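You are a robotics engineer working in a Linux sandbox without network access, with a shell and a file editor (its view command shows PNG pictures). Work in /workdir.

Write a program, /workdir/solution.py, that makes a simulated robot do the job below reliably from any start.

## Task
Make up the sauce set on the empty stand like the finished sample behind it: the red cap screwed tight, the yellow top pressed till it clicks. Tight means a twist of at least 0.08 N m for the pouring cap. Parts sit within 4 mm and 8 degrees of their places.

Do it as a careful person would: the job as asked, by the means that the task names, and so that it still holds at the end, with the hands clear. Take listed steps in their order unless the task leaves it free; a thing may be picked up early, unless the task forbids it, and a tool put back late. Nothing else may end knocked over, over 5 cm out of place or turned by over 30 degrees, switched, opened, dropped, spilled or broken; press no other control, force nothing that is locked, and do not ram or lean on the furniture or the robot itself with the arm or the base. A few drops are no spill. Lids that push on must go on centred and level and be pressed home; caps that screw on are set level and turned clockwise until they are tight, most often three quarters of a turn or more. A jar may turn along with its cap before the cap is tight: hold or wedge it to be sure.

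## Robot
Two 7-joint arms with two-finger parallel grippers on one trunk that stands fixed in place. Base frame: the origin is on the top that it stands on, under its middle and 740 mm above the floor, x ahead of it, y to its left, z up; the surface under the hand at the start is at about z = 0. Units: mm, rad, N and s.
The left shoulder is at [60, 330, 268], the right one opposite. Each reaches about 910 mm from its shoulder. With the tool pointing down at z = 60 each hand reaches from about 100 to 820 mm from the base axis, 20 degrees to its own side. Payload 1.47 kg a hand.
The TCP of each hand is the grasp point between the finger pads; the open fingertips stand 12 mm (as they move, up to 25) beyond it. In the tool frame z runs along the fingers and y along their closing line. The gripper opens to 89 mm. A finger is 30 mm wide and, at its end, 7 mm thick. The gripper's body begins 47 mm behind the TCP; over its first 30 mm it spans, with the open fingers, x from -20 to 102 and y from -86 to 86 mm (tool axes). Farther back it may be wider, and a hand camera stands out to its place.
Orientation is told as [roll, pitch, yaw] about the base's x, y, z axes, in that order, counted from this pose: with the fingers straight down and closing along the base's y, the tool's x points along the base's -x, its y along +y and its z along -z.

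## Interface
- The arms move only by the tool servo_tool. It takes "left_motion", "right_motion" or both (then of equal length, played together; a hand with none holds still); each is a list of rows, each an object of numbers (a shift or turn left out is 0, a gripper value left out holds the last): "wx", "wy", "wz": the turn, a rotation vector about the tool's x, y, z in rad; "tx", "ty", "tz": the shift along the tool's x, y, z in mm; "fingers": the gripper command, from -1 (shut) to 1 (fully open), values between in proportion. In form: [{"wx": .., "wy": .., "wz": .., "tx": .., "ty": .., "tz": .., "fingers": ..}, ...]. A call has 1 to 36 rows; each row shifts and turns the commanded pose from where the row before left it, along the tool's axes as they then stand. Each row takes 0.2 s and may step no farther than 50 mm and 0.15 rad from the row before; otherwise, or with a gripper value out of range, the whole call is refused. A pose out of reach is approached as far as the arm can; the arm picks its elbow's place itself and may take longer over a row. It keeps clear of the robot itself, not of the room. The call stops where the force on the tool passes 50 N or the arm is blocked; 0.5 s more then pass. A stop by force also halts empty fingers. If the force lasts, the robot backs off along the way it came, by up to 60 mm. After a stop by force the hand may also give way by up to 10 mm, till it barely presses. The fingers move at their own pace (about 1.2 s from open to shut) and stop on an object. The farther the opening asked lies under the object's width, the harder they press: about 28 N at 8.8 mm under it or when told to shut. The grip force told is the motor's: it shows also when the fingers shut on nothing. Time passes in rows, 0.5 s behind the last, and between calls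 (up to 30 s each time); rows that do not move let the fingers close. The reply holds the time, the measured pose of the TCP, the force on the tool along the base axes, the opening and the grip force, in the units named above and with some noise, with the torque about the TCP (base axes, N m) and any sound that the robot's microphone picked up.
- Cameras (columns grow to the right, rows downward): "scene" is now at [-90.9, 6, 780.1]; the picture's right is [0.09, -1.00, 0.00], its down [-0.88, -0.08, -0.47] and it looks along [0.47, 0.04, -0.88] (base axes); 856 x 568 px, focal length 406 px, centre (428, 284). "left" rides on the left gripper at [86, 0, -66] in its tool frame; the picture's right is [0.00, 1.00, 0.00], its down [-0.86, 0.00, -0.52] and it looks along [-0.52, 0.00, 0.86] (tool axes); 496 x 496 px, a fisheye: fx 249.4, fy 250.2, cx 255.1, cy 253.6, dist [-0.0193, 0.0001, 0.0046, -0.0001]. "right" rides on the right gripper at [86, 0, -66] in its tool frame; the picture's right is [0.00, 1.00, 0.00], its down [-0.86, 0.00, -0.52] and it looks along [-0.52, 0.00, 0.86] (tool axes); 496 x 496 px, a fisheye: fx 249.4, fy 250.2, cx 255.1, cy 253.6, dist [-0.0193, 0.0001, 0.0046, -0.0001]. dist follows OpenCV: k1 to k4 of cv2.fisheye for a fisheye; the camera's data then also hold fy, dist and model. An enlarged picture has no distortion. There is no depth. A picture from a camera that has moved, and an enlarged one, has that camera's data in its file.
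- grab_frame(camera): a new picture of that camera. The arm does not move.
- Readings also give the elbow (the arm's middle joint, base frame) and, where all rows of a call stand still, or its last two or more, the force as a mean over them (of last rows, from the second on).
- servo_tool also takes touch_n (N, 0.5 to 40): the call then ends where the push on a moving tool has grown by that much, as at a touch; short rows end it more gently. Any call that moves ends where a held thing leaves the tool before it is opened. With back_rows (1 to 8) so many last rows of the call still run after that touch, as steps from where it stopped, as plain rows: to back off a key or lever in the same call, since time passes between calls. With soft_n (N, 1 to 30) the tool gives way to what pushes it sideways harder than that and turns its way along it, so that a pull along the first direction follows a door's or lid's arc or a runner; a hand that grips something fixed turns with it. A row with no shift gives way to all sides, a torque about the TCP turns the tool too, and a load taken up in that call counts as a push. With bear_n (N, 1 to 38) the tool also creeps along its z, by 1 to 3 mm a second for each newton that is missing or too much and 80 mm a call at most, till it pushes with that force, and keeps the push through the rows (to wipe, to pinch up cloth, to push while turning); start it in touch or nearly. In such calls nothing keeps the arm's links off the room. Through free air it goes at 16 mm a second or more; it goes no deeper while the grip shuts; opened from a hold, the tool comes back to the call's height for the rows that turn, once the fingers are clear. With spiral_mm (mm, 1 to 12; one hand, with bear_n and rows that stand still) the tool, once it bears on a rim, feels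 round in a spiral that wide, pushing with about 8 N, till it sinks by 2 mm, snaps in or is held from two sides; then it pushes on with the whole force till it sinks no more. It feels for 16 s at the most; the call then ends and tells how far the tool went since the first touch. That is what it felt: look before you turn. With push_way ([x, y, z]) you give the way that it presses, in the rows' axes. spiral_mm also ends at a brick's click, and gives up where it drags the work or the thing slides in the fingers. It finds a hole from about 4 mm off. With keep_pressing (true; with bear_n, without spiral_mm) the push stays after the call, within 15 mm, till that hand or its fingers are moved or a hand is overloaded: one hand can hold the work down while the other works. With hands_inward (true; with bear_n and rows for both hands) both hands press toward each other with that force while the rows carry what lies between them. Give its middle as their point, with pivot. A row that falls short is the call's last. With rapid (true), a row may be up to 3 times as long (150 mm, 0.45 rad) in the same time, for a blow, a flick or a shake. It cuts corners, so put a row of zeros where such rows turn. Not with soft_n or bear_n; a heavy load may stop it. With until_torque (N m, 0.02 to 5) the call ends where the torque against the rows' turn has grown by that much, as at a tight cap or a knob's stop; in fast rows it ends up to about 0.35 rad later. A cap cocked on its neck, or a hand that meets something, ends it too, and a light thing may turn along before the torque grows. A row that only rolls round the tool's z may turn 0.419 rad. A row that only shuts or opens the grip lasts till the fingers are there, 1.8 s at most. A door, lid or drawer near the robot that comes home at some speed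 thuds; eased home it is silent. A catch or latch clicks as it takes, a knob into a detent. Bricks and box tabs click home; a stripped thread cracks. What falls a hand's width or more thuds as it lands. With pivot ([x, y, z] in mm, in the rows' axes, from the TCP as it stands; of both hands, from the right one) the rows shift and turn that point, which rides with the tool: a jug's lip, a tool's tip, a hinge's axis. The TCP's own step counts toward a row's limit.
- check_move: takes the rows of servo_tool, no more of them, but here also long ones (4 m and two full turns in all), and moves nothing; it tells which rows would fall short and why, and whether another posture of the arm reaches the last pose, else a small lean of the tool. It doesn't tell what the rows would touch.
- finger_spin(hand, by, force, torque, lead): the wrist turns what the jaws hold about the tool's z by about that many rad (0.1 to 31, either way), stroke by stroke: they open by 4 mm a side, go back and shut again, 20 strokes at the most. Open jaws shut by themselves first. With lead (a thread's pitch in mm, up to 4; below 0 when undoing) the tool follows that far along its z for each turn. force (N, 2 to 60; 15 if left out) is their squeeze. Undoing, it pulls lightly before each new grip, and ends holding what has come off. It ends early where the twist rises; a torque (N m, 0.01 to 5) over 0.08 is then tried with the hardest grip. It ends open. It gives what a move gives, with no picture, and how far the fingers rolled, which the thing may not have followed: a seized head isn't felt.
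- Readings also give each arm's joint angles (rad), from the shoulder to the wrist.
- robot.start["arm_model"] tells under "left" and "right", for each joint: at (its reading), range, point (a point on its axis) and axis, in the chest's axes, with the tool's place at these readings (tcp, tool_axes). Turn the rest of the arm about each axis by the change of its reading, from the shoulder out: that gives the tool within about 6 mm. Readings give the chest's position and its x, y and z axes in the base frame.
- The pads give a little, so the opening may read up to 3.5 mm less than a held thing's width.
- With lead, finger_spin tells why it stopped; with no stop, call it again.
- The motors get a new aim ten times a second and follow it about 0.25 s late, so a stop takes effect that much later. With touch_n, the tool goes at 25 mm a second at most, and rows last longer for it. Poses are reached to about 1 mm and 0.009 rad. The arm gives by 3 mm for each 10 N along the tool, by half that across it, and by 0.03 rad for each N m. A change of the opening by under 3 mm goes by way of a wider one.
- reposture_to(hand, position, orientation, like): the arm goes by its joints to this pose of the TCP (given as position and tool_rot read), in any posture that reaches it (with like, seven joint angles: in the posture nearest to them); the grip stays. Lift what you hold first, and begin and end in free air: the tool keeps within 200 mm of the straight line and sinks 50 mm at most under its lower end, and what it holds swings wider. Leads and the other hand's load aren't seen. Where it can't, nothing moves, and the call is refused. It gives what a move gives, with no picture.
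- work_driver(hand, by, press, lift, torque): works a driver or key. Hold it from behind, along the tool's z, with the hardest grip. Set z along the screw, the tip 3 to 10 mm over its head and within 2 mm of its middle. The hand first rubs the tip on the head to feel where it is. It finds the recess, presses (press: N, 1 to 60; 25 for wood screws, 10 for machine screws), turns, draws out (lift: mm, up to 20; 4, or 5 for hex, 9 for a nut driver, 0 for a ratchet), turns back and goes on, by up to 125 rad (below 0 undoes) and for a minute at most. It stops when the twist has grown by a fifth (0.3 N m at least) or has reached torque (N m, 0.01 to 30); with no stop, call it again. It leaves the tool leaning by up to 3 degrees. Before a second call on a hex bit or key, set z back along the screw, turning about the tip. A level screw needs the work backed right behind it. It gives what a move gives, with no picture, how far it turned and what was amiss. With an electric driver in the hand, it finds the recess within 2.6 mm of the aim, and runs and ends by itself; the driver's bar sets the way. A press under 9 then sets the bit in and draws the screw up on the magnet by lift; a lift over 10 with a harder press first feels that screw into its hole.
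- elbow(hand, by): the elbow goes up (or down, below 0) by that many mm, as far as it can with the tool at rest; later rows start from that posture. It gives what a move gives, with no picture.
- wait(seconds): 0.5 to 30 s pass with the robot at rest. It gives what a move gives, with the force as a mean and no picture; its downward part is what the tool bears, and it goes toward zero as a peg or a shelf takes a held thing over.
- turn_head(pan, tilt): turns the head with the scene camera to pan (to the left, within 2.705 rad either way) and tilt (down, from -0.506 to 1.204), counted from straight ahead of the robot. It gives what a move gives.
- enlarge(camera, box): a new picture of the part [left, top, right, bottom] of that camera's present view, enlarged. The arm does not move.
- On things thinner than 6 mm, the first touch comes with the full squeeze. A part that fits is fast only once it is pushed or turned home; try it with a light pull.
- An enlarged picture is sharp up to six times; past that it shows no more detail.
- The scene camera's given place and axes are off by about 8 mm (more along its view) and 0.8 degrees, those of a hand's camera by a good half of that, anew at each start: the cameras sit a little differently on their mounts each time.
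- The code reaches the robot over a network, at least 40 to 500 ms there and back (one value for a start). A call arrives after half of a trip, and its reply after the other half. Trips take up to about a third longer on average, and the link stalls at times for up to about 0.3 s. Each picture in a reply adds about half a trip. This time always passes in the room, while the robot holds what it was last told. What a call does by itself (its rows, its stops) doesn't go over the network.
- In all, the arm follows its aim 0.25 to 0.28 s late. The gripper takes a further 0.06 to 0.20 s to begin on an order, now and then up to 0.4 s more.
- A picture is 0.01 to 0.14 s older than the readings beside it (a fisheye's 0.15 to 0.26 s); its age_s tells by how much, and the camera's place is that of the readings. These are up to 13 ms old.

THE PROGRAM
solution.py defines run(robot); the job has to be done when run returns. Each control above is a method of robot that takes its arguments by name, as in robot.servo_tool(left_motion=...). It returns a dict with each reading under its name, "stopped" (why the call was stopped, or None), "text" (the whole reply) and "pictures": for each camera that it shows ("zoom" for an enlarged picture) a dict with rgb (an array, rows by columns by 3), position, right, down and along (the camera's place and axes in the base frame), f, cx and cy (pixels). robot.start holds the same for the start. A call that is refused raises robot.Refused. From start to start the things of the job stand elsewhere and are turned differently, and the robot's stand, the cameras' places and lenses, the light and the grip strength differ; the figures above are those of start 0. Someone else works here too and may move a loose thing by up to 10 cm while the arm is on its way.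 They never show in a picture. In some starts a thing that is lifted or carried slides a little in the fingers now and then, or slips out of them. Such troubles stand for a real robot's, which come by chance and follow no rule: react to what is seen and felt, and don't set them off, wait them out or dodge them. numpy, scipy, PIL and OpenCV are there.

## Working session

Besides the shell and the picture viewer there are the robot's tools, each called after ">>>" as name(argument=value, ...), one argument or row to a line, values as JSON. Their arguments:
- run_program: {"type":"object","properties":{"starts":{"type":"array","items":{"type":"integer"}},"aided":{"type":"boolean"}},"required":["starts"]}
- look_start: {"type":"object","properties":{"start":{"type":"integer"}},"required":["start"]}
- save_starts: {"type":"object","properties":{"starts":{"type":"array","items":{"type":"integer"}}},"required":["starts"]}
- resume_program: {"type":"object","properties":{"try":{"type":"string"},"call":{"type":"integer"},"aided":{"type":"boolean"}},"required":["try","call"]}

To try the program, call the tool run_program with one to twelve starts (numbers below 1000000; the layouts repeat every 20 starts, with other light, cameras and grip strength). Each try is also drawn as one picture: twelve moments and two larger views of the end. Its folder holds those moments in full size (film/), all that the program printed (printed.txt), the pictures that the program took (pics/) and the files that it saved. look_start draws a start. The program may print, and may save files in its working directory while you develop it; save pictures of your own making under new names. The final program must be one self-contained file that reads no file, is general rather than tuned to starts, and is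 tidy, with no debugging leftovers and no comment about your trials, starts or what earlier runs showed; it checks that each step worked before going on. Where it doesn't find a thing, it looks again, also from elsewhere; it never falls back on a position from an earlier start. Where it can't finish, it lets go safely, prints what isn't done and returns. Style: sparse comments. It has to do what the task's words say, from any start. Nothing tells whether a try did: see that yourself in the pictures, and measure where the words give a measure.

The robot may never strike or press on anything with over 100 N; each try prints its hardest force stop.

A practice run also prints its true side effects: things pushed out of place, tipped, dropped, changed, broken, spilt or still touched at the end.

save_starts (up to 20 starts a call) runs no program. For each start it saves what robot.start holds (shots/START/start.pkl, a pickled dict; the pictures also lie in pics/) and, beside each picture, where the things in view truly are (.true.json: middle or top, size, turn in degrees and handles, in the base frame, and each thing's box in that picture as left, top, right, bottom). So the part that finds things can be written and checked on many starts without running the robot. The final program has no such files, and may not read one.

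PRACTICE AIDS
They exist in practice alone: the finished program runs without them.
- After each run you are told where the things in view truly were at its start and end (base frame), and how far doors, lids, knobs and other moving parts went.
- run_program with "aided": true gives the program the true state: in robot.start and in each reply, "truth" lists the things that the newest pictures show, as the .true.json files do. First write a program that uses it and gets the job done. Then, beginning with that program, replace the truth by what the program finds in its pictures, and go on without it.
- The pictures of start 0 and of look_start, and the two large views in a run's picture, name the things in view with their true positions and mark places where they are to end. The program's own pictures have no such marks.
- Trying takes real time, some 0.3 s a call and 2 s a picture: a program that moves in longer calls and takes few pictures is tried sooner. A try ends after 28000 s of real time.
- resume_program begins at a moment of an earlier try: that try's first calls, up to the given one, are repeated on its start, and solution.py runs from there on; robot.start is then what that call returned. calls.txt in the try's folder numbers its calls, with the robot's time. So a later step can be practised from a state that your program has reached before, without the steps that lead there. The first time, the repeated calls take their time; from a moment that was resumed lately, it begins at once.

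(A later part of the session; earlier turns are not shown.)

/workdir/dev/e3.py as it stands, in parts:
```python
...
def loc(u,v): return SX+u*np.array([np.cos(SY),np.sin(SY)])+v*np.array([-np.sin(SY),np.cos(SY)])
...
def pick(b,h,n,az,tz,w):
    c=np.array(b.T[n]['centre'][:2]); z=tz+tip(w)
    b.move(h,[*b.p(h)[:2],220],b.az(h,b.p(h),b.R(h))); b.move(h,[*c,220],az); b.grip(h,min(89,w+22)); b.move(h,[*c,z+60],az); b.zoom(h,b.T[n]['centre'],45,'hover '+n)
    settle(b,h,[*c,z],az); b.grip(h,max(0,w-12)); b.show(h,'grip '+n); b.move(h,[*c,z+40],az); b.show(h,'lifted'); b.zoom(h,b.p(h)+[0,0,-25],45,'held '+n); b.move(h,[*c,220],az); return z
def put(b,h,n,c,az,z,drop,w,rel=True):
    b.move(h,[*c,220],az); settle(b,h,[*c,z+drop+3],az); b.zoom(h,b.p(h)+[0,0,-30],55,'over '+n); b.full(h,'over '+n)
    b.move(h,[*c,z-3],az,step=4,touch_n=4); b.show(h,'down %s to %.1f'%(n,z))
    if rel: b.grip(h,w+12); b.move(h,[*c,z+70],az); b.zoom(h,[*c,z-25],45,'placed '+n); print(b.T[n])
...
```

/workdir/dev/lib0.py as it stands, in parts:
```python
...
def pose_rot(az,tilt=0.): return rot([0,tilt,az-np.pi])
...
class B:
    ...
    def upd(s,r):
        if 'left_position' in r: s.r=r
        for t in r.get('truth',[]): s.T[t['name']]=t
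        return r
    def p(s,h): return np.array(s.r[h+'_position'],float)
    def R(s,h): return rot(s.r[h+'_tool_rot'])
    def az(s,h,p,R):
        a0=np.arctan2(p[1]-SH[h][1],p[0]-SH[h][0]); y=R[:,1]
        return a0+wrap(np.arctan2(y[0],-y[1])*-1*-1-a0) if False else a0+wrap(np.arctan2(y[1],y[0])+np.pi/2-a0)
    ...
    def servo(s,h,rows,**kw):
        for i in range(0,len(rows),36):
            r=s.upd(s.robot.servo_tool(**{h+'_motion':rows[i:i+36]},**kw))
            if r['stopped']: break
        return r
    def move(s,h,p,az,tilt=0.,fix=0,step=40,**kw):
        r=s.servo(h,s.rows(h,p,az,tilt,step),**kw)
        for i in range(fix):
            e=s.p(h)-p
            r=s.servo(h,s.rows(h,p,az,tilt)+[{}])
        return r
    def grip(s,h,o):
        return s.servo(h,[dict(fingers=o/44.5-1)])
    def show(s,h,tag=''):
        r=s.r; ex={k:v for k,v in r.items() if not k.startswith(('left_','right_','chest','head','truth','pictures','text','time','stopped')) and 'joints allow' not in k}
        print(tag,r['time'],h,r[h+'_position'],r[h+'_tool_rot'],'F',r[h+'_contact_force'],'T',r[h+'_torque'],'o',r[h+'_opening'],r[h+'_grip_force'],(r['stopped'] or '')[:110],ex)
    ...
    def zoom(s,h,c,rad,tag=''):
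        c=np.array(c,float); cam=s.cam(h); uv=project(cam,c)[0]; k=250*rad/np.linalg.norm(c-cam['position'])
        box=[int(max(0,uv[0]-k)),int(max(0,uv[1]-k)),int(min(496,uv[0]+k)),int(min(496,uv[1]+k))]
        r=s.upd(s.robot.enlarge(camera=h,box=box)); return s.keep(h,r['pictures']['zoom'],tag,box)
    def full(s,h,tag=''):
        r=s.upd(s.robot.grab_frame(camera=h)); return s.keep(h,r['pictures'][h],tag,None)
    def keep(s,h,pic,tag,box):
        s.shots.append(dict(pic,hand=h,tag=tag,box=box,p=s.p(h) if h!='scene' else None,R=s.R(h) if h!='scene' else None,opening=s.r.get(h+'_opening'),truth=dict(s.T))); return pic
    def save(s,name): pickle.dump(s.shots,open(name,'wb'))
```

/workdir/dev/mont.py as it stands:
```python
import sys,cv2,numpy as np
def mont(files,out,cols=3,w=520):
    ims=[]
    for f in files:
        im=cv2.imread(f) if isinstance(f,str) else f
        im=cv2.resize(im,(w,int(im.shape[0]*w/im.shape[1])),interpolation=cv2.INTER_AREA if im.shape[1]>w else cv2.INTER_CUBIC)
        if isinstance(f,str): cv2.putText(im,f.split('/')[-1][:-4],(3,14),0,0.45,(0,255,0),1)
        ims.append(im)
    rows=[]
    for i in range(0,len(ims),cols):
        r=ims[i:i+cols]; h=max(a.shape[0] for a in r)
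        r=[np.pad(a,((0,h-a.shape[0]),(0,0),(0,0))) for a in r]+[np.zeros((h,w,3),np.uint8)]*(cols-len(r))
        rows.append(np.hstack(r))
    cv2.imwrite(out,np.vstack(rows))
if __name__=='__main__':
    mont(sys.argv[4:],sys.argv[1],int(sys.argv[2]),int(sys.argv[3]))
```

```bash
cd /workdir; cat > dev/e5.py <<'EOF'
D=np.radians
def run(robot):
    b=B(robot); h='left'
    def tr(): print('   ',[(b.T[n]['centre'],b.T[n]['yaw'],b.T[n]['tilt']) for n in ('pouring cap','sauce bottle','sauce stand') if n in b.T])
    def cur(h): return b.az(h,b.p(h),b.R(h))
    p=b.p(h)+[0,0,3]; az=D(110); b.move(h,p,az); p=p+[0,2.2,0]; b.move(h,p,az)
    b.move(h,p-[0,0,22],az,step=3,touch_n=4)
    for k in range(2):
        b.servo(h,[dict(wz=0.25,tz=0.12)]*20,bear_n=4); p=b.p(h); b.servo(h,[dict(tz=-1.2)]); b.grip(h,46)
        if k==0: b.servo(h,[dict(wz=-0.4)]*12+[dict(wz=-0.2)]); b.move(h,p,cur(h)); b.grip(h,22)
    b.move(h,p+[0,0,120],cur(h)); b.zoom(h,[315,178,90],45); tr()
    c=np.array(b.T['sauce bottle']['centre'][:2]+[58.]); az=D(-125); d=np.array([np.cos(az),np.sin(az),0]); t=D(88)
    b.grip(h,70)
    b.move(h,c-80*d+[0,0,200],az); b.move(h,c-80*d+[0,0,170],az,t); b.show(h,'pitched'); print(b.r['left_joint angles'],b.r['left_elbow'])
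    b.move(h,c-80*d,az,t,step=20,touch_n=8); b.show(h,'low'); print(b.r['left_joint angles'],b.r['left_elbow'])
    b.zoom(h,c+[0,0,20],50,'side'); b.move(h,c-10*d,az,t,step=10,touch_n=8); b.move(h,c-10*d,az,t); b.show(h,'in'); b.grip(h,36); b.show(h,'held'); b.full(h,'holder'); tr()
    g='right'; b.grip(g,46); top=np.array([*c[:2],112.])
    b.move(g,[330,0,260],az); b.move(g,top+[0,0,130],az); b.show(g,'above'); b.full(g,'above'); b.full(h,'holder')
    for da in (0,-30,-45,-60,-90,30,45,60,90,180):
        rows=b.rows(g,b.p(g),az+D(da),step=1000,turn=1)+[dict(tz=130)]; r=robot.check_move(right_motion=rows); print(da,r['text'][:250])
    b.keep('scene',robot.enlarge(camera='scene',box=[230,120,480,330])['pictures']['zoom'],'s',None)
    b.move(g,top,az,step=10,touch_n=8); b.show(g,'on cap'); b.full(h,'holder')
    b.keep('scene',robot.enlarge(camera='scene',box=[230,120,480,330])['pictures']['zoom'],'s',None)
    b.save('e5.pkl')
EOF
cat dev/lib0.py dev/e5.py > solution.py
```

```text
(no output)
```

>>> resume_program(
  try="runs/006_start0",
  call=138,
  aided=true,
)

```text
start 0: the program ran to its end; ended at 271 s after 43 calls; force stops 0; side effects: set bottle is still touched; picture: runs/010_start0/film.png
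truly, at the start (base frame, mm): sauce stand middle [340.0, 87.0, 15.0], turned -84.0 degrees; sauce bottle middle [260.0, -216.0, 44.0], turned 34.0 degrees; spice tin middle [353.0, 323.0, 31.0], turned 80.0 degrees; mustard pot middle [434.0, -171.0, 23.0], turned -32.0 degrees; toothpick pot middle [469.0, 266.0, 33.0], turned -18.0 degrees; table number sign middle [261.0, 344.0, 66.0], turned -68.0 degrees; mustard pot lid middle [476.0, 98.0, 14.0], turned -76.0 degrees; pouring cap middle [213.0, 164.0, 17.0], turned -40.0 degrees; shaker top middle [178.0, -215.0, 7.0], turned 169.0 degrees; sample mustard pot lid middle [564.0, 30.0, 63.0], turned -90.0 degrees; sample toothpick pot middle [564.0, -30.0, 43.0], turned -90.0 degrees; sample pouring cap middle [564.0, 162.0, 101.0], turned -90.0 degrees; sample shaker top middle [564.0, 94.0, 69.0], turned 0.0 degrees; sample mustard pot middle [564.0, 30.0, 33.0], turned -90.0 degrees; sign holder middle [261.0, 344.0, 12.0], turned -68.0 degrees; sample card middle [580.0, -180.0, 35.0], turned -90.0 degrees
truly, at the end (base frame, mm): sauce stand middle [340.0, 88.0, 15.0], turned -84.0 degrees; sauce bottle middle [316.0, 178.0, 54.0], turned 117.0 degrees; mustard pot middle [329.0, 46.0, 33.0], turned -32.0 degrees; toothpick pot middle [335.0, -13.0, 43.0], turned -8.0 degrees; table number sign middle [261.0, 344.0, 66.0], turned -68.0 degrees; mustard pot lid middle [330.0, 46.0, 63.0], turned 20.0 degrees; pouring cap middle [316.0, 178.0, 102.0], turned -147.0 degrees; shaker top middle [178.0, -215.0, 7.0], turned 169.0 degrees; sign holder middle [261.0, 344.0, 12.0], turned -68.0 degrees; sample sauce bottle middle [564.0, 162.0, 54.0], turned -90.0 degrees; sample pouring cap middle [564.0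, 162.0, 101.0], turned -90.0 degrees; sample shaker top middle [564.0, 94.0, 69.0], turned 0.0 degrees; sample spice tin middle [564.0, 94.0, 41.0], turned 0.0 degrees; sample mustard pot lid middle [564.0, 30.0, 63.0], turned -90.0 degrees; sample sauce stand middle [580.0, 70.0, 15.0], turned -90.0 degrees; sample mustard pot middle [564.0, 30.0, 33.0], turned -90.0 degrees
    [([315.0, 178.0, 102.0], -147.0, 0), ([315.0, 178.0, 54.0], 117.0, 0), ([340.0, 88.0, 15.0], -84.0, 0)]
pitched 228.0 left [360.6, 244.4, 227.4] [-0.002, 1.531, 0.962] F [0.3, 0.4, 0.0] T [-0.03, 0.0, 0.0] o 70.4 0.1  {}
[0.272, 0.464, -0.644, 2.049, 0.843, 2.232, -2.847] [231.2, 315.0, 510.6]
low 235.6 left [359.6, 243.6, 58.9] [0.042, 1.536, 0.993] F [0.0, 0.0, -0.1] T [0.0, 0.0, -0.01] o 70.4 0.0  {}
[0.07, 0.864, -0.374, 1.934, 0.843, 1.998, -3.06] [314.4, 330.4, 421.5]
in 240.7 left [320.8, 185.9, 58.7] [-0.11, 1.531, 0.85] F [0.2, 1.2, 1.0] T [0.01, 0.01, 0.0] o 70.4 0.1  {}
held 242.5 left [320.6, 186.0, 58.7] [-0.107, 1.532, 0.853] F [-0.2, 1.1, -0.1] T [0.0, 0.01, -0.05] o 46.8 27.2  {}
    [([316.0, 178.0, 102.0], -147.0, 0), ([316.0, 178.0, 54.0], 117.0, 0), ([340.0, 88.0, 15.0], -84.0, 0)]
above 259.1 right [315.5, 179.1, 241.1] [-0.002, -0.002, 0.963] F [0.5, 0.4, -0.5] T [-0.02, -0.01, 0.0] o 46.3 0.1  {}
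0 every row is in reach
-30 every row is in reach
-45 every row is in reach
-60 every row is in reach
-90 every row is in reach
30 every row is in reach
45 every row is in reach
60 every row is in reach
90 every row is in reach
180 every row is in reach
on cap 269.7 right [315.0, 177.7, 112.8] [-0.002, -0.002, 0.96] F [-0.1, 0.0, 0.2] T [-0.03, -0.03, -0.02] o 46.3 0.0  {}
```

```bash
cd /workdir; cat runs/010*/printed.txt | cut -c1-270; tail -1 runs/010*/calls.txt; python3 - <<'EOF'
import pickle,sys,cv2
sys.path.insert(0,'dev')
from mont import mont
S=pickle.load(open('runs/010_start0/e5.pkl','rb'))
mont([s['rgb'][:,:,::-1] for s in S[1:]],'dev/m.png',4,400)
EOF
```

```text
    [([315.0, 178.0, 102.0], -147.0, 0), ([315.0, 178.0, 54.0], 117.0, 0), ([340.0, 88.0, 15.0], -84.0, 0)]
pitched 228.0 left [360.6, 244.4, 227.4] [-0.002, 1.531, 0.962] F [0.3, 0.4, 0.0] T [-0.03, 0.0, 0.0] o 70.4 0.1  {}
[0.272, 0.464, -0.644, 2.049, 0.843, 2.232, -2.847] [231.2, 315.0, 510.6]
low 235.6 left [359.6, 243.6, 58.9] [0.042, 1.536, 0.993] F [0.0, 0.0, -0.1] T [0.0, 0.0, -0.01] o 70.4 0.0  {}
[0.07, 0.864, -0.374, 1.934, 0.843, 1.998, -3.06] [314.4, 330.4, 421.5]
in 240.7 left [320.8, 185.9, 58.7] [-0.11, 1.531, 0.85] F [0.2, 1.2, 1.0] T [0.01, 0.01, 0.0] o 70.4 0.1  {}
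held 242.5 left [320.6, 186.0, 58.7] [-0.107, 1.532, 0.853] F [-0.2, 1.1, -0.1] T [0.0, 0.01, -0.05] o 46.8 27.2  {}
    [([316.0, 178.0, 102.0], -147.0, 0), ([316.0, 178.0, 54.0], 117.0, 0), ([340.0, 88.0, 15.0], -84.0, 0)]
above 259.1 right [315.5, 179.1, 241.1] [-0.002, -0.002, 0.963] F [0.5, 0.4, -0.5] T [-0.02, -0.01, 0.0] o 46.3 0.1  {}
0 every row is in reach
-30 every row is in reach
-45 every row is in reach
-60 every row is in reach
-90 every row is in reach
30 every row is in reach
45 every row is in reach
60 every row is in reach
90 every row is in reach
180 every row is in reach
on cap 269.7 right [315.0, 177.7, 112.8] [-0.002, -0.002, 0.96] F [-0.1, 0.0, 0.2] T [-0.03, -0.03, -0.02] o 46.3 0.0  {}
181 270.4 s enlarge
```

View /workdir/dev/m.png

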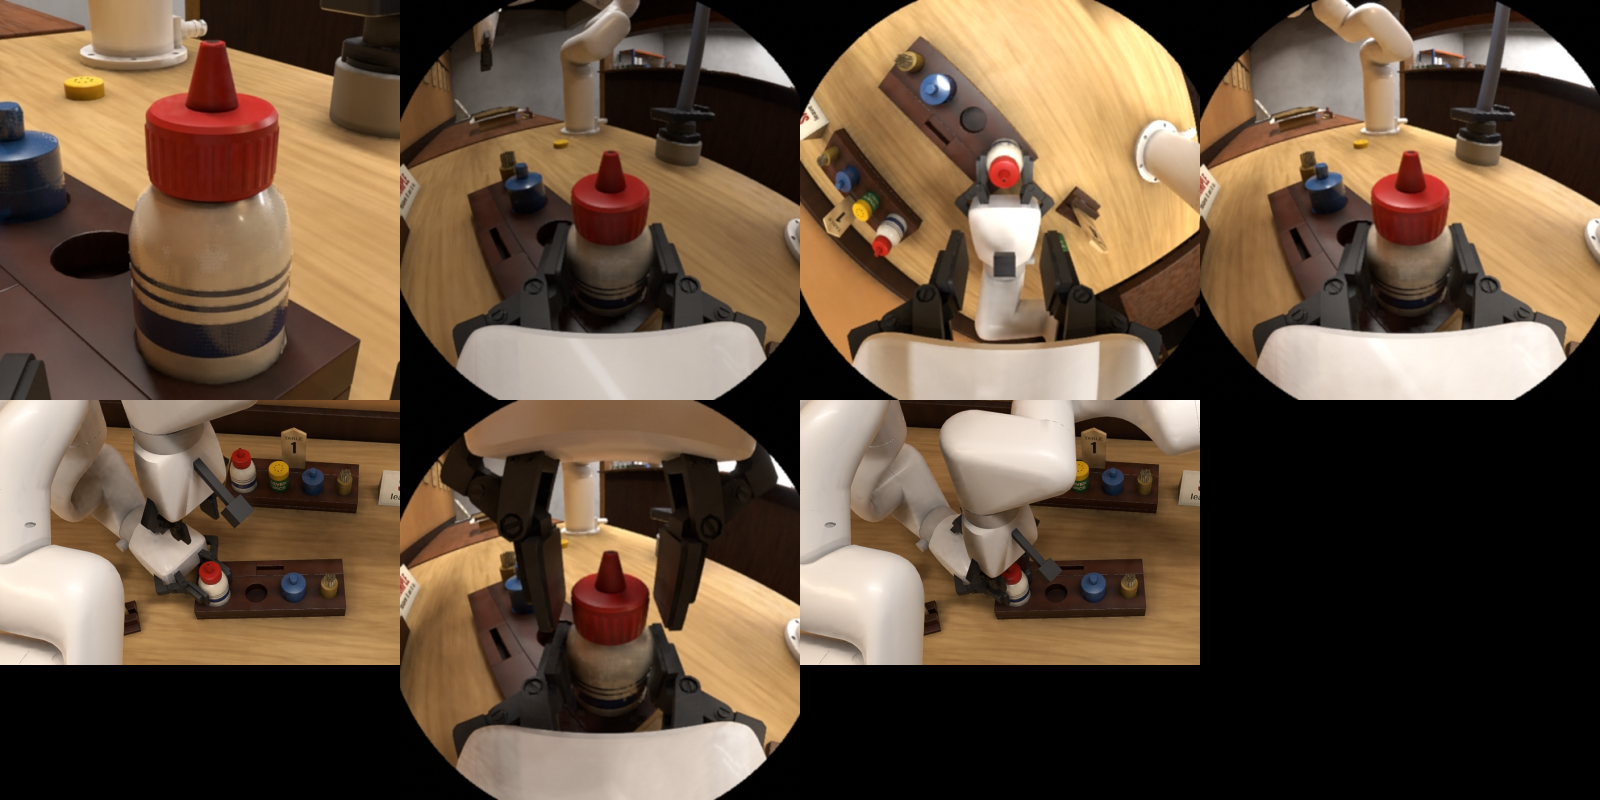

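```bash
cd /workdir; sed -n '1,/^def run/p' dev/e3.py | head -n -1 > dev/e3lib.py; cat > dev/e6.py <<'EOF'
def run(robot):
    b=B(robot); h='left'; g='right'
    def tr(): return [(b.T[n]['centre'][2],b.T[n]['yaw']) for n in ('pouring cap','sauce bottle') if n in b.T]
    def cur(h): return b.az(h,b.p(h),b.R(h))
    def st(tag): r=b.r; print(tag,round(np.degrees(cur(g)),1),'Tz',r['right_torque'][2],r['left_torque'][2],'F',r['right_contact_force'],r['left_contact_force'],tr(),(r['stopped'] or '')[:60],{k:v for k,v in r.items() if 'sound' in k or 'hear' in k})
    top=b.p(g); az=D(-125)
    for k in range(4):
        b.move(g,top,az+0.6); b.grip(g,22); b.servo(g,[{}]*5); st('shut')
        b.servo(g,[dict(wz=0.06,tz=0.03)]*20,until_torque=0.14); st('turn')
        if b.r['stopped']: break
        b.grip(g,46)
    b.servo(g,[{}]*5); st('still'); b.servo(g,[{}]*5); st('still'); b.zoom(h,[316,178,90],40,'tight')
    for i in range(12):
        b.servo(g,[dict(wz=0.04)]); st('step'); b.servo(g,[{}]*4); st('   still')
        if b.r['right_torque'][2]>0.5: break
    print(b.r['text'][-200:])
    b.zoom(h,[316,178,90],40,'tight'); b.grip(g,46); b.move(g,top+[0,0,140],cur(g)); st('free'); b.move(g,[330,-250,260],D(0))
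    d=np.array([np.cos(az),np.sin(az),0]); b.grip(h,70); b.move(h,b.p(h)-50*d+[0,0,10],az,D(88)); b.move(h,b.p(h)+[0,0,170],az,D(88)); b.move(h,b.p(h),az)
    b.T['spice tin']=dict(centre=[334,389,31])
    z=pick(b,h,'spice tin',D(30),28,36); put(b,h,'spice tin',loc(-24,-16)+[0,.5],D(-83.7),z+10,20,36)
    b.move(h,[330,400,260],D(0)); h='right'
    b.T['shaker top']=dict(centre=[178,-215,7])
    z=pick(b,h,'shaker top',D(30),2,37); put(b,h,'shaker top',np.array(b.T['spice tin']['centre'][:2]),D(-83.7),z+62,10,37,False)
    b.save('e6.pkl')
    for F in (5,10,15,20,25,30,35):
        b.servo(h,[{}]*6,bear_n=F,keep_pressing=True); b.show(h,'press %d'%F); print(b.T['shaker top']['foot_top_z'])
    b.grip(h,50); b.move(h,b.p(h)+[0,0,60],cur(h)); b.zoom(h,b.T['shaker top']['centre'],45,'pressed'); print(b.T['shaker top'])
    b.move(h,b.p(h)+[0,0,80],cur(h)); b.move(h,[330,-350,260],D(0)); h='left'
    b.T['table number sign']=dict(centre=[261,344,66])
    z=pick(b,h,'table number sign',D(-68),90,6); put(b,h,'table number sign',loc(0,34)+[0,.5],D(-83.7),z+2,20,6)
    b.save('e6.pkl')
EOF
cat dev/lib0.py dev/e3lib.py dev/e6.py > solution.py
```

```text
(no output)
```

>>> resume_program(
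  try="runs/010_start0",
  call=181,
  aided=true,
)

```text
start 0: the program ran to its end; ended at 467 s after 149 calls; force stops 0; side effects: none; picture: runs/011_start0/film.png
truly, at the start (base frame, mm): sauce stand middle [340.0, 87.0, 15.0], turned -84.0 degrees; sauce bottle middle [260.0, -216.0, 44.0], turned 34.0 degrees; spice tin middle [353.0, 323.0, 31.0], turned 80.0 degrees; mustard pot middle [434.0, -171.0, 23.0], turned -32.0 degrees; toothpick pot middle [469.0, 266.0, 33.0], turned -18.0 degrees; table number sign middle [261.0, 344.0, 66.0], turned -68.0 degrees; mustard pot lid middle [476.0, 98.0, 14.0], turned -76.0 degrees; pouring cap middle [213.0, 164.0, 17.0], turned -40.0 degrees; shaker top middle [178.0, -215.0, 7.0], turned 169.0 degrees; sample mustard pot lid middle [564.0, 30.0, 63.0], turned -90.0 degrees; sample toothpick pot middle [564.0, -30.0, 43.0], turned -90.0 degrees; sample pouring cap middle [564.0, 162.0, 101.0], turned -90.0 degrees; sample shaker top middle [564.0, 94.0, 69.0], turned 0.0 degrees; sample mustard pot middle [564.0, 30.0, 33.0], turned -90.0 degrees; sign holder middle [261.0, 344.0, 12.0], turned -68.0 degrees; sample card middle [580.0, -180.0, 35.0], turned -90.0 degrees
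truly, at the end (base frame, mm): sauce stand middle [340.0, 88.0, 15.0], turned -84.0 degrees; sauce bottle middle [316.0, 178.0, 54.0], turned 117.0 degrees; spice tin middle [294.0, 286.0, 18.0], turned 62.0 degrees; mustard pot middle [329.0, 46.0, 33.0], turned -32.0 degrees; toothpick pot middle [335.0, -13.0, 43.0], turned -8.0 degrees; table number sign middle [166.0, 229.0, 3.0], turned -166.0 degrees; mustard pot lid middle [330.0, 46.0, 63.0], turned 20.0 degrees; pouring cap middle [316.0, 178.0, 102.0], turned 157.0 degrees; shaker top middle [178.0, -215.0, 7.0], turned 169.0 degrees; sign holder middle [260.0, 344.0, 12.0], turned -68.0 degrees; sample pouring cap middle [564.0, 162.0, 101.0], turned -90.0 degrees; sample sauce bottle middle [564.0, 162.0, 54.0], turned -90.0 degrees; sample shaker top middle [564.0, 94.0, 69.0], turned 0.0 degrees; sample spice tin middle [564.0, 94.0, 41.0], turned 0.0 degrees; sample mustard pot lid middle [564.0, 30.0, 63.0], turned -90.0 degrees; sample sauce stand middle [580.0, 70.0, 15.0], turned -90.0 degrees
 [0.0, 0.03, -0.01] o 25.1 0.1 stopped in row 1 (right hand): the arm was blocked (upper arm on the robot's body); the commanded pose is now  {'the right upper arm leant on something, up to 31 N': '', 'hardest press of base, trunk or arm so far': '147 N', 'stops so far': 7}
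[0.0, 14.0]
press 25 433.8 right [316.5, 164.1, 251.8] [0.021, -0.043, 0.518] F [0.2, 0.7, 0.1] T [-0.02, -0.02, 0.0] o 25.1 0.1 stopped in row 2 (right hand): the arm was blocked (upper arm on the robot's body); the commanded pose is now  {'the right upper arm leant on something, up to 31 N': '', 'hardest press of base, trunk or arm so far': '147 N', 'stops so far': 8}
[0.0, 14.0]
press 30 434.8 right [316.8, 164.0, 251.7] [0.021, -0.043, 0.518] F [0.2, 0.5, -0.3] T [0.02, 0.0, 0.01] o 25.1 0.0 stopped in row 2 (right hand): the arm was blocked (upper arm on the robot's body); the commanded pose is now  {'the right upper arm leant on something, up to 30 N': '', 'hardest press of base, trunk or arm so far': '147 N', 'stops so far': 9}
[0.0, 14.0]
press 35 435.8 right [316.3, 164.3, 251.8] [0.023, -0.044, 0.519] F [-0.4, 0.7, 0.5] T [-0.01, -0.03, 0.01] o 25.1 0.2 stopped in row 1 (right hand): the arm was blocked (arm near the robot's body); the commanded pose is now the  {'the right upper arm leant on something, up to 15 N': '', 'hardest press of base, trunk or arm so far': '147 N', 'stops so far': 10}
[0.0, 14.0]
{'name': 'shaker top', 'centre': [178.0, -215.0, 7.0], 'size': [37.0, 37.0, 14.0], 'yaw': 169.0, 'tilt': 0, 'foot_top_z': [0.0, 14.0]}
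settled 0 [0.4  0.2  1.07]
grip table number sign 451.7 left [260.8, 344.1, 115.9] [0.002, 0.007, 1.957] F [-0.3, 0.0, 0.0] T [-0.01, -0.03, 0.02] o 6.0 26.8  {'hardest press of base, trunk or arm so far': '147 N', 'stops so far': 10}
lifted 452.7 left [260.7, 343.9, 154.1] [-0.002, -0.002, 1.958] F [0.4, 0.2, 0.4] T [-0.04, 0.02, 0.02] o 6.0 26.9  {'hardest press of base, trunk or arm so far': '147 N', 'stops so far': 10}
settled 3 [-77.35 174.69  79.87]
down table number sign to 116.6 463.8 left [297.0, 265.2, 219.6] [0.004, 0.005, 1.871] F [1.6, 1.3, 0.4] T [-0.15, 0.12, 0.13] o 6.0 26.9  {'left hand out of reach, approached as far as the arm can': 'row 1 (row 1: the arm would meet the other arm; short by 4.0 mm and 0.0 rad)', 'hardest press of base, trunk or arm so far': '147 N', 'stops so far': 10}
{'name': 'table number sign', 'centre': [166.0, 229.0, 3.0], 'size': [46.0, 6.0, 116.0], 'yaw': -166.0, 'tilt': 90, 'foot_top_z': [0.0, 6.0]}
```

```bash
cd /workdir; cat runs/011*/printed.txt | cut -c1-230 | head -60
```

```text
shut -90.6 Tz 0.02 0.01 F [-0.9, 0.6, 0.2] [1.9, -0.8, -0.5] [(103.0, -147.0), (54.0, 117.0)]  {}
turn 212.9 Tz 0.01 0.02 F [0.0, -0.6, -1.3] [-0.7, -0.6, 2.3] [(102.0, 156.0), (54.0, 117.0)]  {}
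shut 212.9 Tz 0.0 -0.02 F [-1.0, -1.0, 1.1] [0.7, 1.0, 1.2] [(102.0, 156.0), (54.0, 117.0)]  {}
turn 212.9 Tz 0.03 0.02 F [0.0, -0.1, 0.0] [0.1, 0.1, 0.5] [(102.0, 156.0), (54.0, 117.0)]  {}
shut 212.9 Tz -0.03 0.0 F [0.9, 0.4, 0.3] [-0.8, -0.3, -0.1] [(102.0, 156.0), (54.0, 117.0)]  {}
turn 212.9 Tz 0.03 0.0 F [0.3, -0.2, -0.6] [-0.3, 0.5, -0.3] [(102.0, 156.0), (54.0, 117.0)]  {}
shut 213.0 Tz 0.01 0.0 F [-0.3, 0.1, 0.7] [0.0, -0.4, 0.1] [(102.0, 157.0), (54.0, 117.0)]  {}
turn 213.0 Tz 0.03 0.0 F [0.1, -0.4, 0.4] [0.1, -1.0, 1.1] [(102.0, 157.0), (54.0, 117.0)]  {}
still 213.0 Tz 0.01 -0.01 F [-0.6, 0.3, -0.2] [0.1, 0.3, 0.2] [(102.0, 157.0), (54.0, 117.0)]  {}
still 213.0 Tz -0.01 0.01 F [0.2, -0.1, 0.3] [0.7, -0.5, 0.2] [(102.0, 157.0), (54.0, 117.0)]  {}
step 212.9 Tz -0.03 0.02 F [-0.6, 1.7, -0.4] [-0.2, 0.6, 0.6] [(102.0, 157.0), (54.0, 117.0)]  {}
   still 213.0 Tz 0.02 -0.01 F [-0.4, -0.3, 0.1] [0.3, -0.6, -0.2] [(102.0, 157.0), (54.0, 117.0)]  {}
step 213.0 Tz 0.0 -0.02 F [0.6, 1.2, 0.1] [-0.1, -0.2, -0.3] [(102.0, 157.0), (54.0, 117.0)]  {}
   still 213.0 Tz 0.0 -0.02 F [0.4, 0.8, -0.2] [-0.4, -0.3, 0.3] [(102.0, 157.0), (54.0, 117.0)]  {}
step 213.0 Tz 0.04 -0.03 F [-0.4, 0.1, 0.3] [-0.2, 0.6, -0.2] [(102.0, 157.0), (54.0, 117.0)]  {}
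   still 213.0 Tz -0.01 0.0 F [0.5, 0.1, 1.0] [0.6, -0.8, -0.1] [(102.0, 157.0), (54.0, 117.0)]  {}
step 213.0 Tz 0.01 -0.04 F [0.1, -0.6, -0.3] [0.5, -0.6, 0.0] [(102.0, 157.0), (54.0, 117.0)]  {}
   still 213.0 Tz 0.02 0.04 F [0.1, -0.1, 0.4] [-0.4, 0.0, -0.6] [(102.0, 157.0), (54.0, 117.0)]  {}
step 213.0 Tz 0.01 -0.04 F [0.0, 0.9, 0.7] [-0.1, 0.1, -0.5] [(102.0, 157.0), (54.0, 117.0)]  {}
   still 213.0 Tz -0.03 0.03 F [0.0, -1.4, -0.3] [-1.1, -0.3, 0.2] [(102.0, 157.0), (54.0, 117.0)]  {}
step 213.0 Tz 0.02 0.0 F [0.0, 0.9, 0.2] [-0.3, 0.1, -0.4] [(102.0, 157.0), (54.0, 117.0)]  {}
   still 213.0 Tz -0.01 -0.01 F [0.0, -0.8, 0.6] [0.2, -0.8, -0.1] [(102.0, 157.0), (54.0, 117.0)]  {}
step 213.0 Tz 0.0 0.0 F [-0.5, -0.2, 0.1] [0.0, 0.5, 0.3] [(102.0, 157.0), (54.0, 117.0)]  {}
   still 213.0 Tz -0.02 -0.04 F [0.1, 1.2, -0.4] [-0.4, 0.1, -0.2] [(102.0, 157.0), (54.0, 117.0)]  {}
step 213.0 Tz 0.01 0.01 F [0.0, -0.3, 0.7] [0.5, 0.9, 0.6] [(102.0, 157.0), (54.0, 117.0)]  {}
   still 213.0 Tz -0.01 -0.02 F [-0.1, 0.5, 0.0] [-0.4, 0.2, -0.3] [(102.0, 157.0), (54.0, 117.0)]  {}
step 213.0 Tz 0.03 0.01 F [0.1, 0.9, 0.1] [0.1, 0.1, 0.3] [(102.0, 157.0), (54.0, 117.0)]  {}
   still 213.0 Tz -0.01 0.03 F [1.0, 0.2, -0.6] [-0.4, 0.3, 0.9] [(102.0, 157.0), (54.0, 117.0)]  {}
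step 213.0 Tz 0.0 0.03 F [0.2, 0.0, -0.1] [-0.2, -0.2, -0.2] [(102.0, 157.0), (54.0, 117.0)]  {}
   still 213.0 Tz 0.0 -0.01 F [-0.2, 0.4, -0.5] [0.1, 0.3, -0.3] [(102.0, 157.0), (54.0, 117.0)]  {}
step 213.0 Tz -0.01 0.02 F [0.0, -0.1, -1.0] [0.1, 0.0, 0.4] [(102.0, 157.0), (54.0, 117.0)]  {}
   still 213.0 Tz -0.03 0.0 F [-0.1, 0.1, -0.2] [0.4, 0.7, -0.1] [(102.0, 157.0), (54.0, 117.0)]  {}
step 213.0 Tz -0.02 -0.01 F [-0.2, 0.8, -0.9] [0.4, -0.4, -0.5] [(102.0, 157.0), (54.0, 117.0)]  {}
   still 213.0 Tz 0.01 0.0 F [-0.7, -0.6, -0.5] [0.6, 1.1, -0.1] [(102.0, 157.0), (54.0, 117.0)]  {}
, 406.4]
right joints allow a turn about the tool's z of: [0.0, -6.283]
chest position: [0.1, -0.0, 267.9]
chest axes: [[1.0, 0.0, 0.0], [0.0, 1.0, 0.0], [0.0, 0.0, 1.0]]
head pan, tilt: [0.087, 1.08]
free 212.9 Tz 0.02 0.0 F [0.1, -0.4, -0.4] [-0.2, -0.3, -1.0] [(102.0, 157.0), (54.0, 117.0)]  {}
settled 1 [ 0.   -0.1  -0.52]
grip spice tin 375.7 left [334.0, 388.9, 51.8] [0.002, 0.002, -2.618] F [0.7, 0.6, -0.6] T [-0.02, 0.02, -0.03] o 35.6 28.1  {'hardest press of base, trunk or arm so far': '147 N', 'stops so far': 2}
lifted 377.1 left [334.3, 388.2, 93.3] [0.0, -0.002, -2.618] F [-0.5, -0.9, 0.2] T [0.01, -0.04, 0.02] o 35.6 28.2  {'hardest press of base, trunk or arm so far': '147 N', 'stops so far': 2}
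settled 3 [ 10.18 144.7  131.58]
down spice tin to 62.2 389.7 left [332.4, 253.8, 216.3] [0.03, 0.002, 2.674] F [17.3, 26.0, -5.4] T [-1.0, 0.71, 0.33] o 35.6 28.6  {'left hand out of reach, approached as far as the arm can': 'row 1 (row 1: the arm would meet the
{'name': 'spice tin', 'centre': [289.0, 276.0, 18.0], 'size': [36.0, 36.0, 61.0], 'yaw': 62.0, 'tilt': 90, 'foot_top_z': [-7.0, 43.0]}
settled 3 [137.   380.   227.96]
grip shaker top 410.4 right [314.9, 165.8, 254.2] [0.019, -0.042, 0.529] F [0.5, -0.4, -0.6] T [0.02, 0.0, 0.02] o 25.1 0.1  {'the right upper arm leant on something, up to 13 N': '', 'hardest press of base, trunk or arm so far': 
lifted 411.4 right [314.9, 165.8, 254.2] [0.019, -0.042, 0.529] F [-0.7, 0.0, -0.8] T [-0.02, 0.0, 0.0] o 25.1 0.1  {'right hand out of reach, approached as far as the arm can': "row 1 (row 1: the arm would meet the robot's body; 
settled 3 [  25.9  -110.2   153.06]
down shaker top to 88.1 428.2 right [315.8, 164.2, 254.4] [0.021, -0.044, 0.522] F [-0.3, 0.1, -0.1] T [-0.03, -0.06, 0.01] o 25.1 0.0  {'right hand out of reach, approached as far as the arm can': "row 1 (row 1: the arm would mee
press 5 429.7 right [315.5, 165.0, 252.9] [0.023, -0.044, 0.518] F [-0.4, 0.1, 0.0] T [0.01, -0.02, 0.01] o 25.1 0.0 stopped in row 4 (right hand): the arm was blocked (upper arm on the robot's body); the commanded pose is now  {'
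[0.0, 14.0]
press 10 430.8 right [315.7, 164.8, 252.7] [0.021, -0.043, 0.518] F [0.9, 0.4, 0.4] T [0.01, 0.01, -0.01] o 25.1 0.0 stopped in row 2 (right hand): the arm was blocked (upper arm on the robot's body); the commanded pose is now  {'
[0.0, 14.0]
press 15 431.8 right [315.9, 164.6, 252.4] [0.021, -0.043, 0.518] F [-0.1, 0.5, -0.2] T [0.0, 0.01, 0.01] o 25.1 0.1 stopped in row 1 (right hand): the arm was blocked (upper arm on the robot's body); the commanded pose is now  {'
[0.0, 14.0]
press 20 432.8 right [316.2, 164.4, 252.2] [0.021, -0.043, 0.518] F [0.4, -0.4, 0.3] T [0.0, 0.03, -0.01] o 25.1 0.1 stopped in row 1 (right hand): the arm was blocked (upper arm on the robot's body); the commanded pose is now  {'
[0.0, 14.0]
press 25 433.8 right [316.5, 164.1, 251.8] [0.021, -0.043, 0.518] F [0.2, 0.7, 0.1] T [-0.02, -0.02, 0.0] o 25.1 0.1 stopped in row 2 (right hand): the arm was blocked (upper arm on the robot's body); the commanded pose is now  {'
```

```bash
cd /workdir; cat > dev/e7.py <<'EOF'
D=np.radians
def run(robot):
    b=B(robot)
    def park(h,s):
        r=b.upd(robot.reposture_to(hand=h,position=[380,s*330,260],orientation=[0,0,-s*np.pi/2],like=[0,-0.3,0,2.2,0,1.2,-1.57])); print(h,r[h+'_position'],r[h+'_tool_rot'],r[h+'_joint angles'],r[h+'_elbow'],r['time'])
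    park('left',1); park('right',-1)
    b.keep('scene',robot.grab_frame(camera='scene')['pictures']['scene'],'s',None)
    for h,c,z in (('left',(90,25),27),('right',(90,25),27),('right',(72,-208),55),('left',(72,-208),55),('right',(74,-111),55),('right',(88,-39),50),('left',(157,405),114)):
        for tilt in (0,-0.3,0.3):
            out=''
            for az in range(-180,180,45):
                p0=b.p(h); R=pose_rot(D(az),tilt); a0=b.az(h,p0,b.R(h)); a1=b.az(h,np.array([*c,z]),R)
                mid=np.array([max(c[0],250),c[1],220.]); rows=[]; Rc=b.R(h); pc=p0
                for p,Rn in ((p0,pose_rot((a0+a1)/2)),(mid,pose_rot(a1)),(np.array([*c,z+70.]),R),(np.array([*c,z*1.]),R)):
                    t=Rc.T@(p-pc); v=Ro.from_matrix(Rc.T@Rn).as_rotvec(); rows.append(dict(tx=t[0],ty=t[1],tz=t[2],wx=v[0],wy=v[1],wz=v[2])); Rc=Rn; pc=p
                r=robot.check_move(**{h+'_motion':rows}); t=r['text']
                out+=' | %d %s'%(az,'OK' if t.startswith('every') else t[t.find('(')+5:][:48].replace('the arm would meet','').replace("the robot's",'').replace('short by',''))
            print(h,c,tilt,out)
    b.move('left',[400,100,260],D(0)); b.grip('left',40)
    b.move('right',[400,-200,250],D(90)); b.move('right',[400,-200,250],D(90),D(110)); b.servo('right',[{},{}]); b.zoom('right',b.p('left')+[0,0,70],130,'g'); b.shots[-1]['other']=(b.p('left'),b.R('left'),40)
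    b.move('left',[400,100,260],D(-90)); b.servo('right',[{},{}]); b.zoom('right',b.p('left')+[0,0,70],130,'g'); b.shots[-1]['other']=(b.p('left'),b.R('left'),40)
    b.grip('left',89); b.servo('right',[{},{}]); b.zoom('right',b.p('left')+[0,0,70],130,'g'); b.shots[-1]['other']=(b.p('left'),b.R('left'),89)
    b.move('right',[400,-200,250],D(90)); b.move('left',[380,330,260],D(0))
    b.move('right',[200,-200,200],D(110)); b.move('right',[200,-200,200],D(130),D(70)); b.servo('right',[{},{}]); b.zoom('right',[20,0,90],110,'mast')
    b.move('right',[200,-200,200],D(110)); b.move('right',[330,0,200],D(0),-0.5); b.servo('right',[{},{}]); b.zoom('right',[20,0,90],110,'mast')
    b.save('e7.pkl')
EOF
cat dev/lib0.py dev/e7.py > solution.py
```

```text
(no output)
```

>>> run_program(
  starts=[5],
  aided=true,
)

```text
start 5: the program crashed; ended at 5 s after 2 calls; force stops 0; side effects: none; picture: runs/012_start5/film.png
truly, at the start (base frame, mm): sauce stand middle [300.0, -70.0, 15.0], turned 171.0 degrees; sauce bottle middle [72.0, -208.0, 44.0], turned 79.0 degrees; spice tin middle [206.0, 297.0, 31.0], turned -126.0 degrees; mustard pot middle [343.0, -283.0, 23.0], turned 106.0 degrees; toothpick pot middle [394.0, 61.0, 33.0], turned -68.0 degrees; table number sign middle [290.0, 209.0, 66.0], turned -77.0 degrees; mustard pot lid middle [296.0, 86.0, 14.0], turned 59.0 degrees; pouring cap middle [90.0, 25.0, 17.0], turned -52.0 degrees; shaker top middle [321.0, -202.0, 7.0], turned -157.0 degrees; sample pouring cap middle [514.0, 62.0, 101.0], turned -90.0 degrees; sample sauce bottle middle [514.0, 62.0, 54.0], turned -90.0 degrees; sample shaker top middle [514.0, -6.0, 69.0], turned 0.0 degrees; sample mustard pot lid middle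 [514.0, -70.0, 63.0], turned -90.0 degrees; sign holder middle [290.0, 209.0, 12.0], turned -77.0 degrees; sample toothpick pot middle [514.0, -130.0, 43.0], turned -90.0 degrees; sample spice tin middle [514.0, -6.0, 41.0], turned 0.0 degrees
truly, at the end (base frame, mm): sauce stand middle [300.0, -70.0, 15.0], turned 171.0 degrees; sauce bottle middle [72.0, -208.0, 44.0], turned 79.0 degrees; spice tin middle [206.0, 297.0, 31.0], turned -126.0 degrees; mustard pot middle [343.0, -283.0, 23.0], turned 106.0 degrees; toothpick pot middle [394.0, 61.0, 33.0], turned -68.0 degrees; table number sign middle [290.0, 209.0, 66.0], turned -77.0 degrees; mustard pot lid middle [296.0, 86.0, 14.0], turned 59.0 degrees; pouring cap middle [90.0, 25.0, 17.0], turned -52.0 degrees; shaker top middle [321.0, -202.0, 7.0], turned -157.0 degrees; sign holder middle [290.0, 209.0, 12.0], turned -77.0 degrees; sample mustard pot lid middle [514.0, -70.0, 63.0], turned -90.0 degrees; sample shaker top middle [514.0, -6.0, 69.0], turned 0.0 degrees; sample pouring cap middle [514.0, 62.0, 101.0], turned -90.0 degrees; sample toothpick pot middle [514.0, -130.0, 43.0], turned -90.0 degrees; sample table number sign middle [564.0, -30.0, 68.0], turned -90.0 degrees; sample mustard pot middle [514.0, -70.0, 33.0], turned -90.0 degrees
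left [380.3, 329.9, 259.4] [0.0, 0.004, -1.569] [-1.414, -1.178, 0.906, 2.363, 0.822, 1.696, 0.75] [58.9, 67.0, 409.6] 4.6
Traceback (most recent call last):
  File "solution.py", line 72, in run
    park('left',1); park('right',-1)
                    ~~~~^^^^^^^^^^^^
  File "solution.py", line 71, in park
    r=b.upd(robot.reposture_to(hand=h,position=[380,s*330,260],orientation=[0,0,-s*np.pi/2],like=[0,-0.3,0,2.2,0,1.2,-1.57])); print(h,r[h+'_position'],r[h+'_tool_rot'],r[h+'_joint angles'],r[h+'_elbow'],r['time'])
            ~~~~~~~~~~~~~~~~~~^^^^^^^^^^^^^^^^^^^^^^^^^^^^^^^^^^^^^^^^^^^^^^^^^^^^^^^^^^^^^^^^^^^^^^^^^^^^^^^^^^^^^^^^^^^^^^
Refused: it found no way there; nothing moved
```

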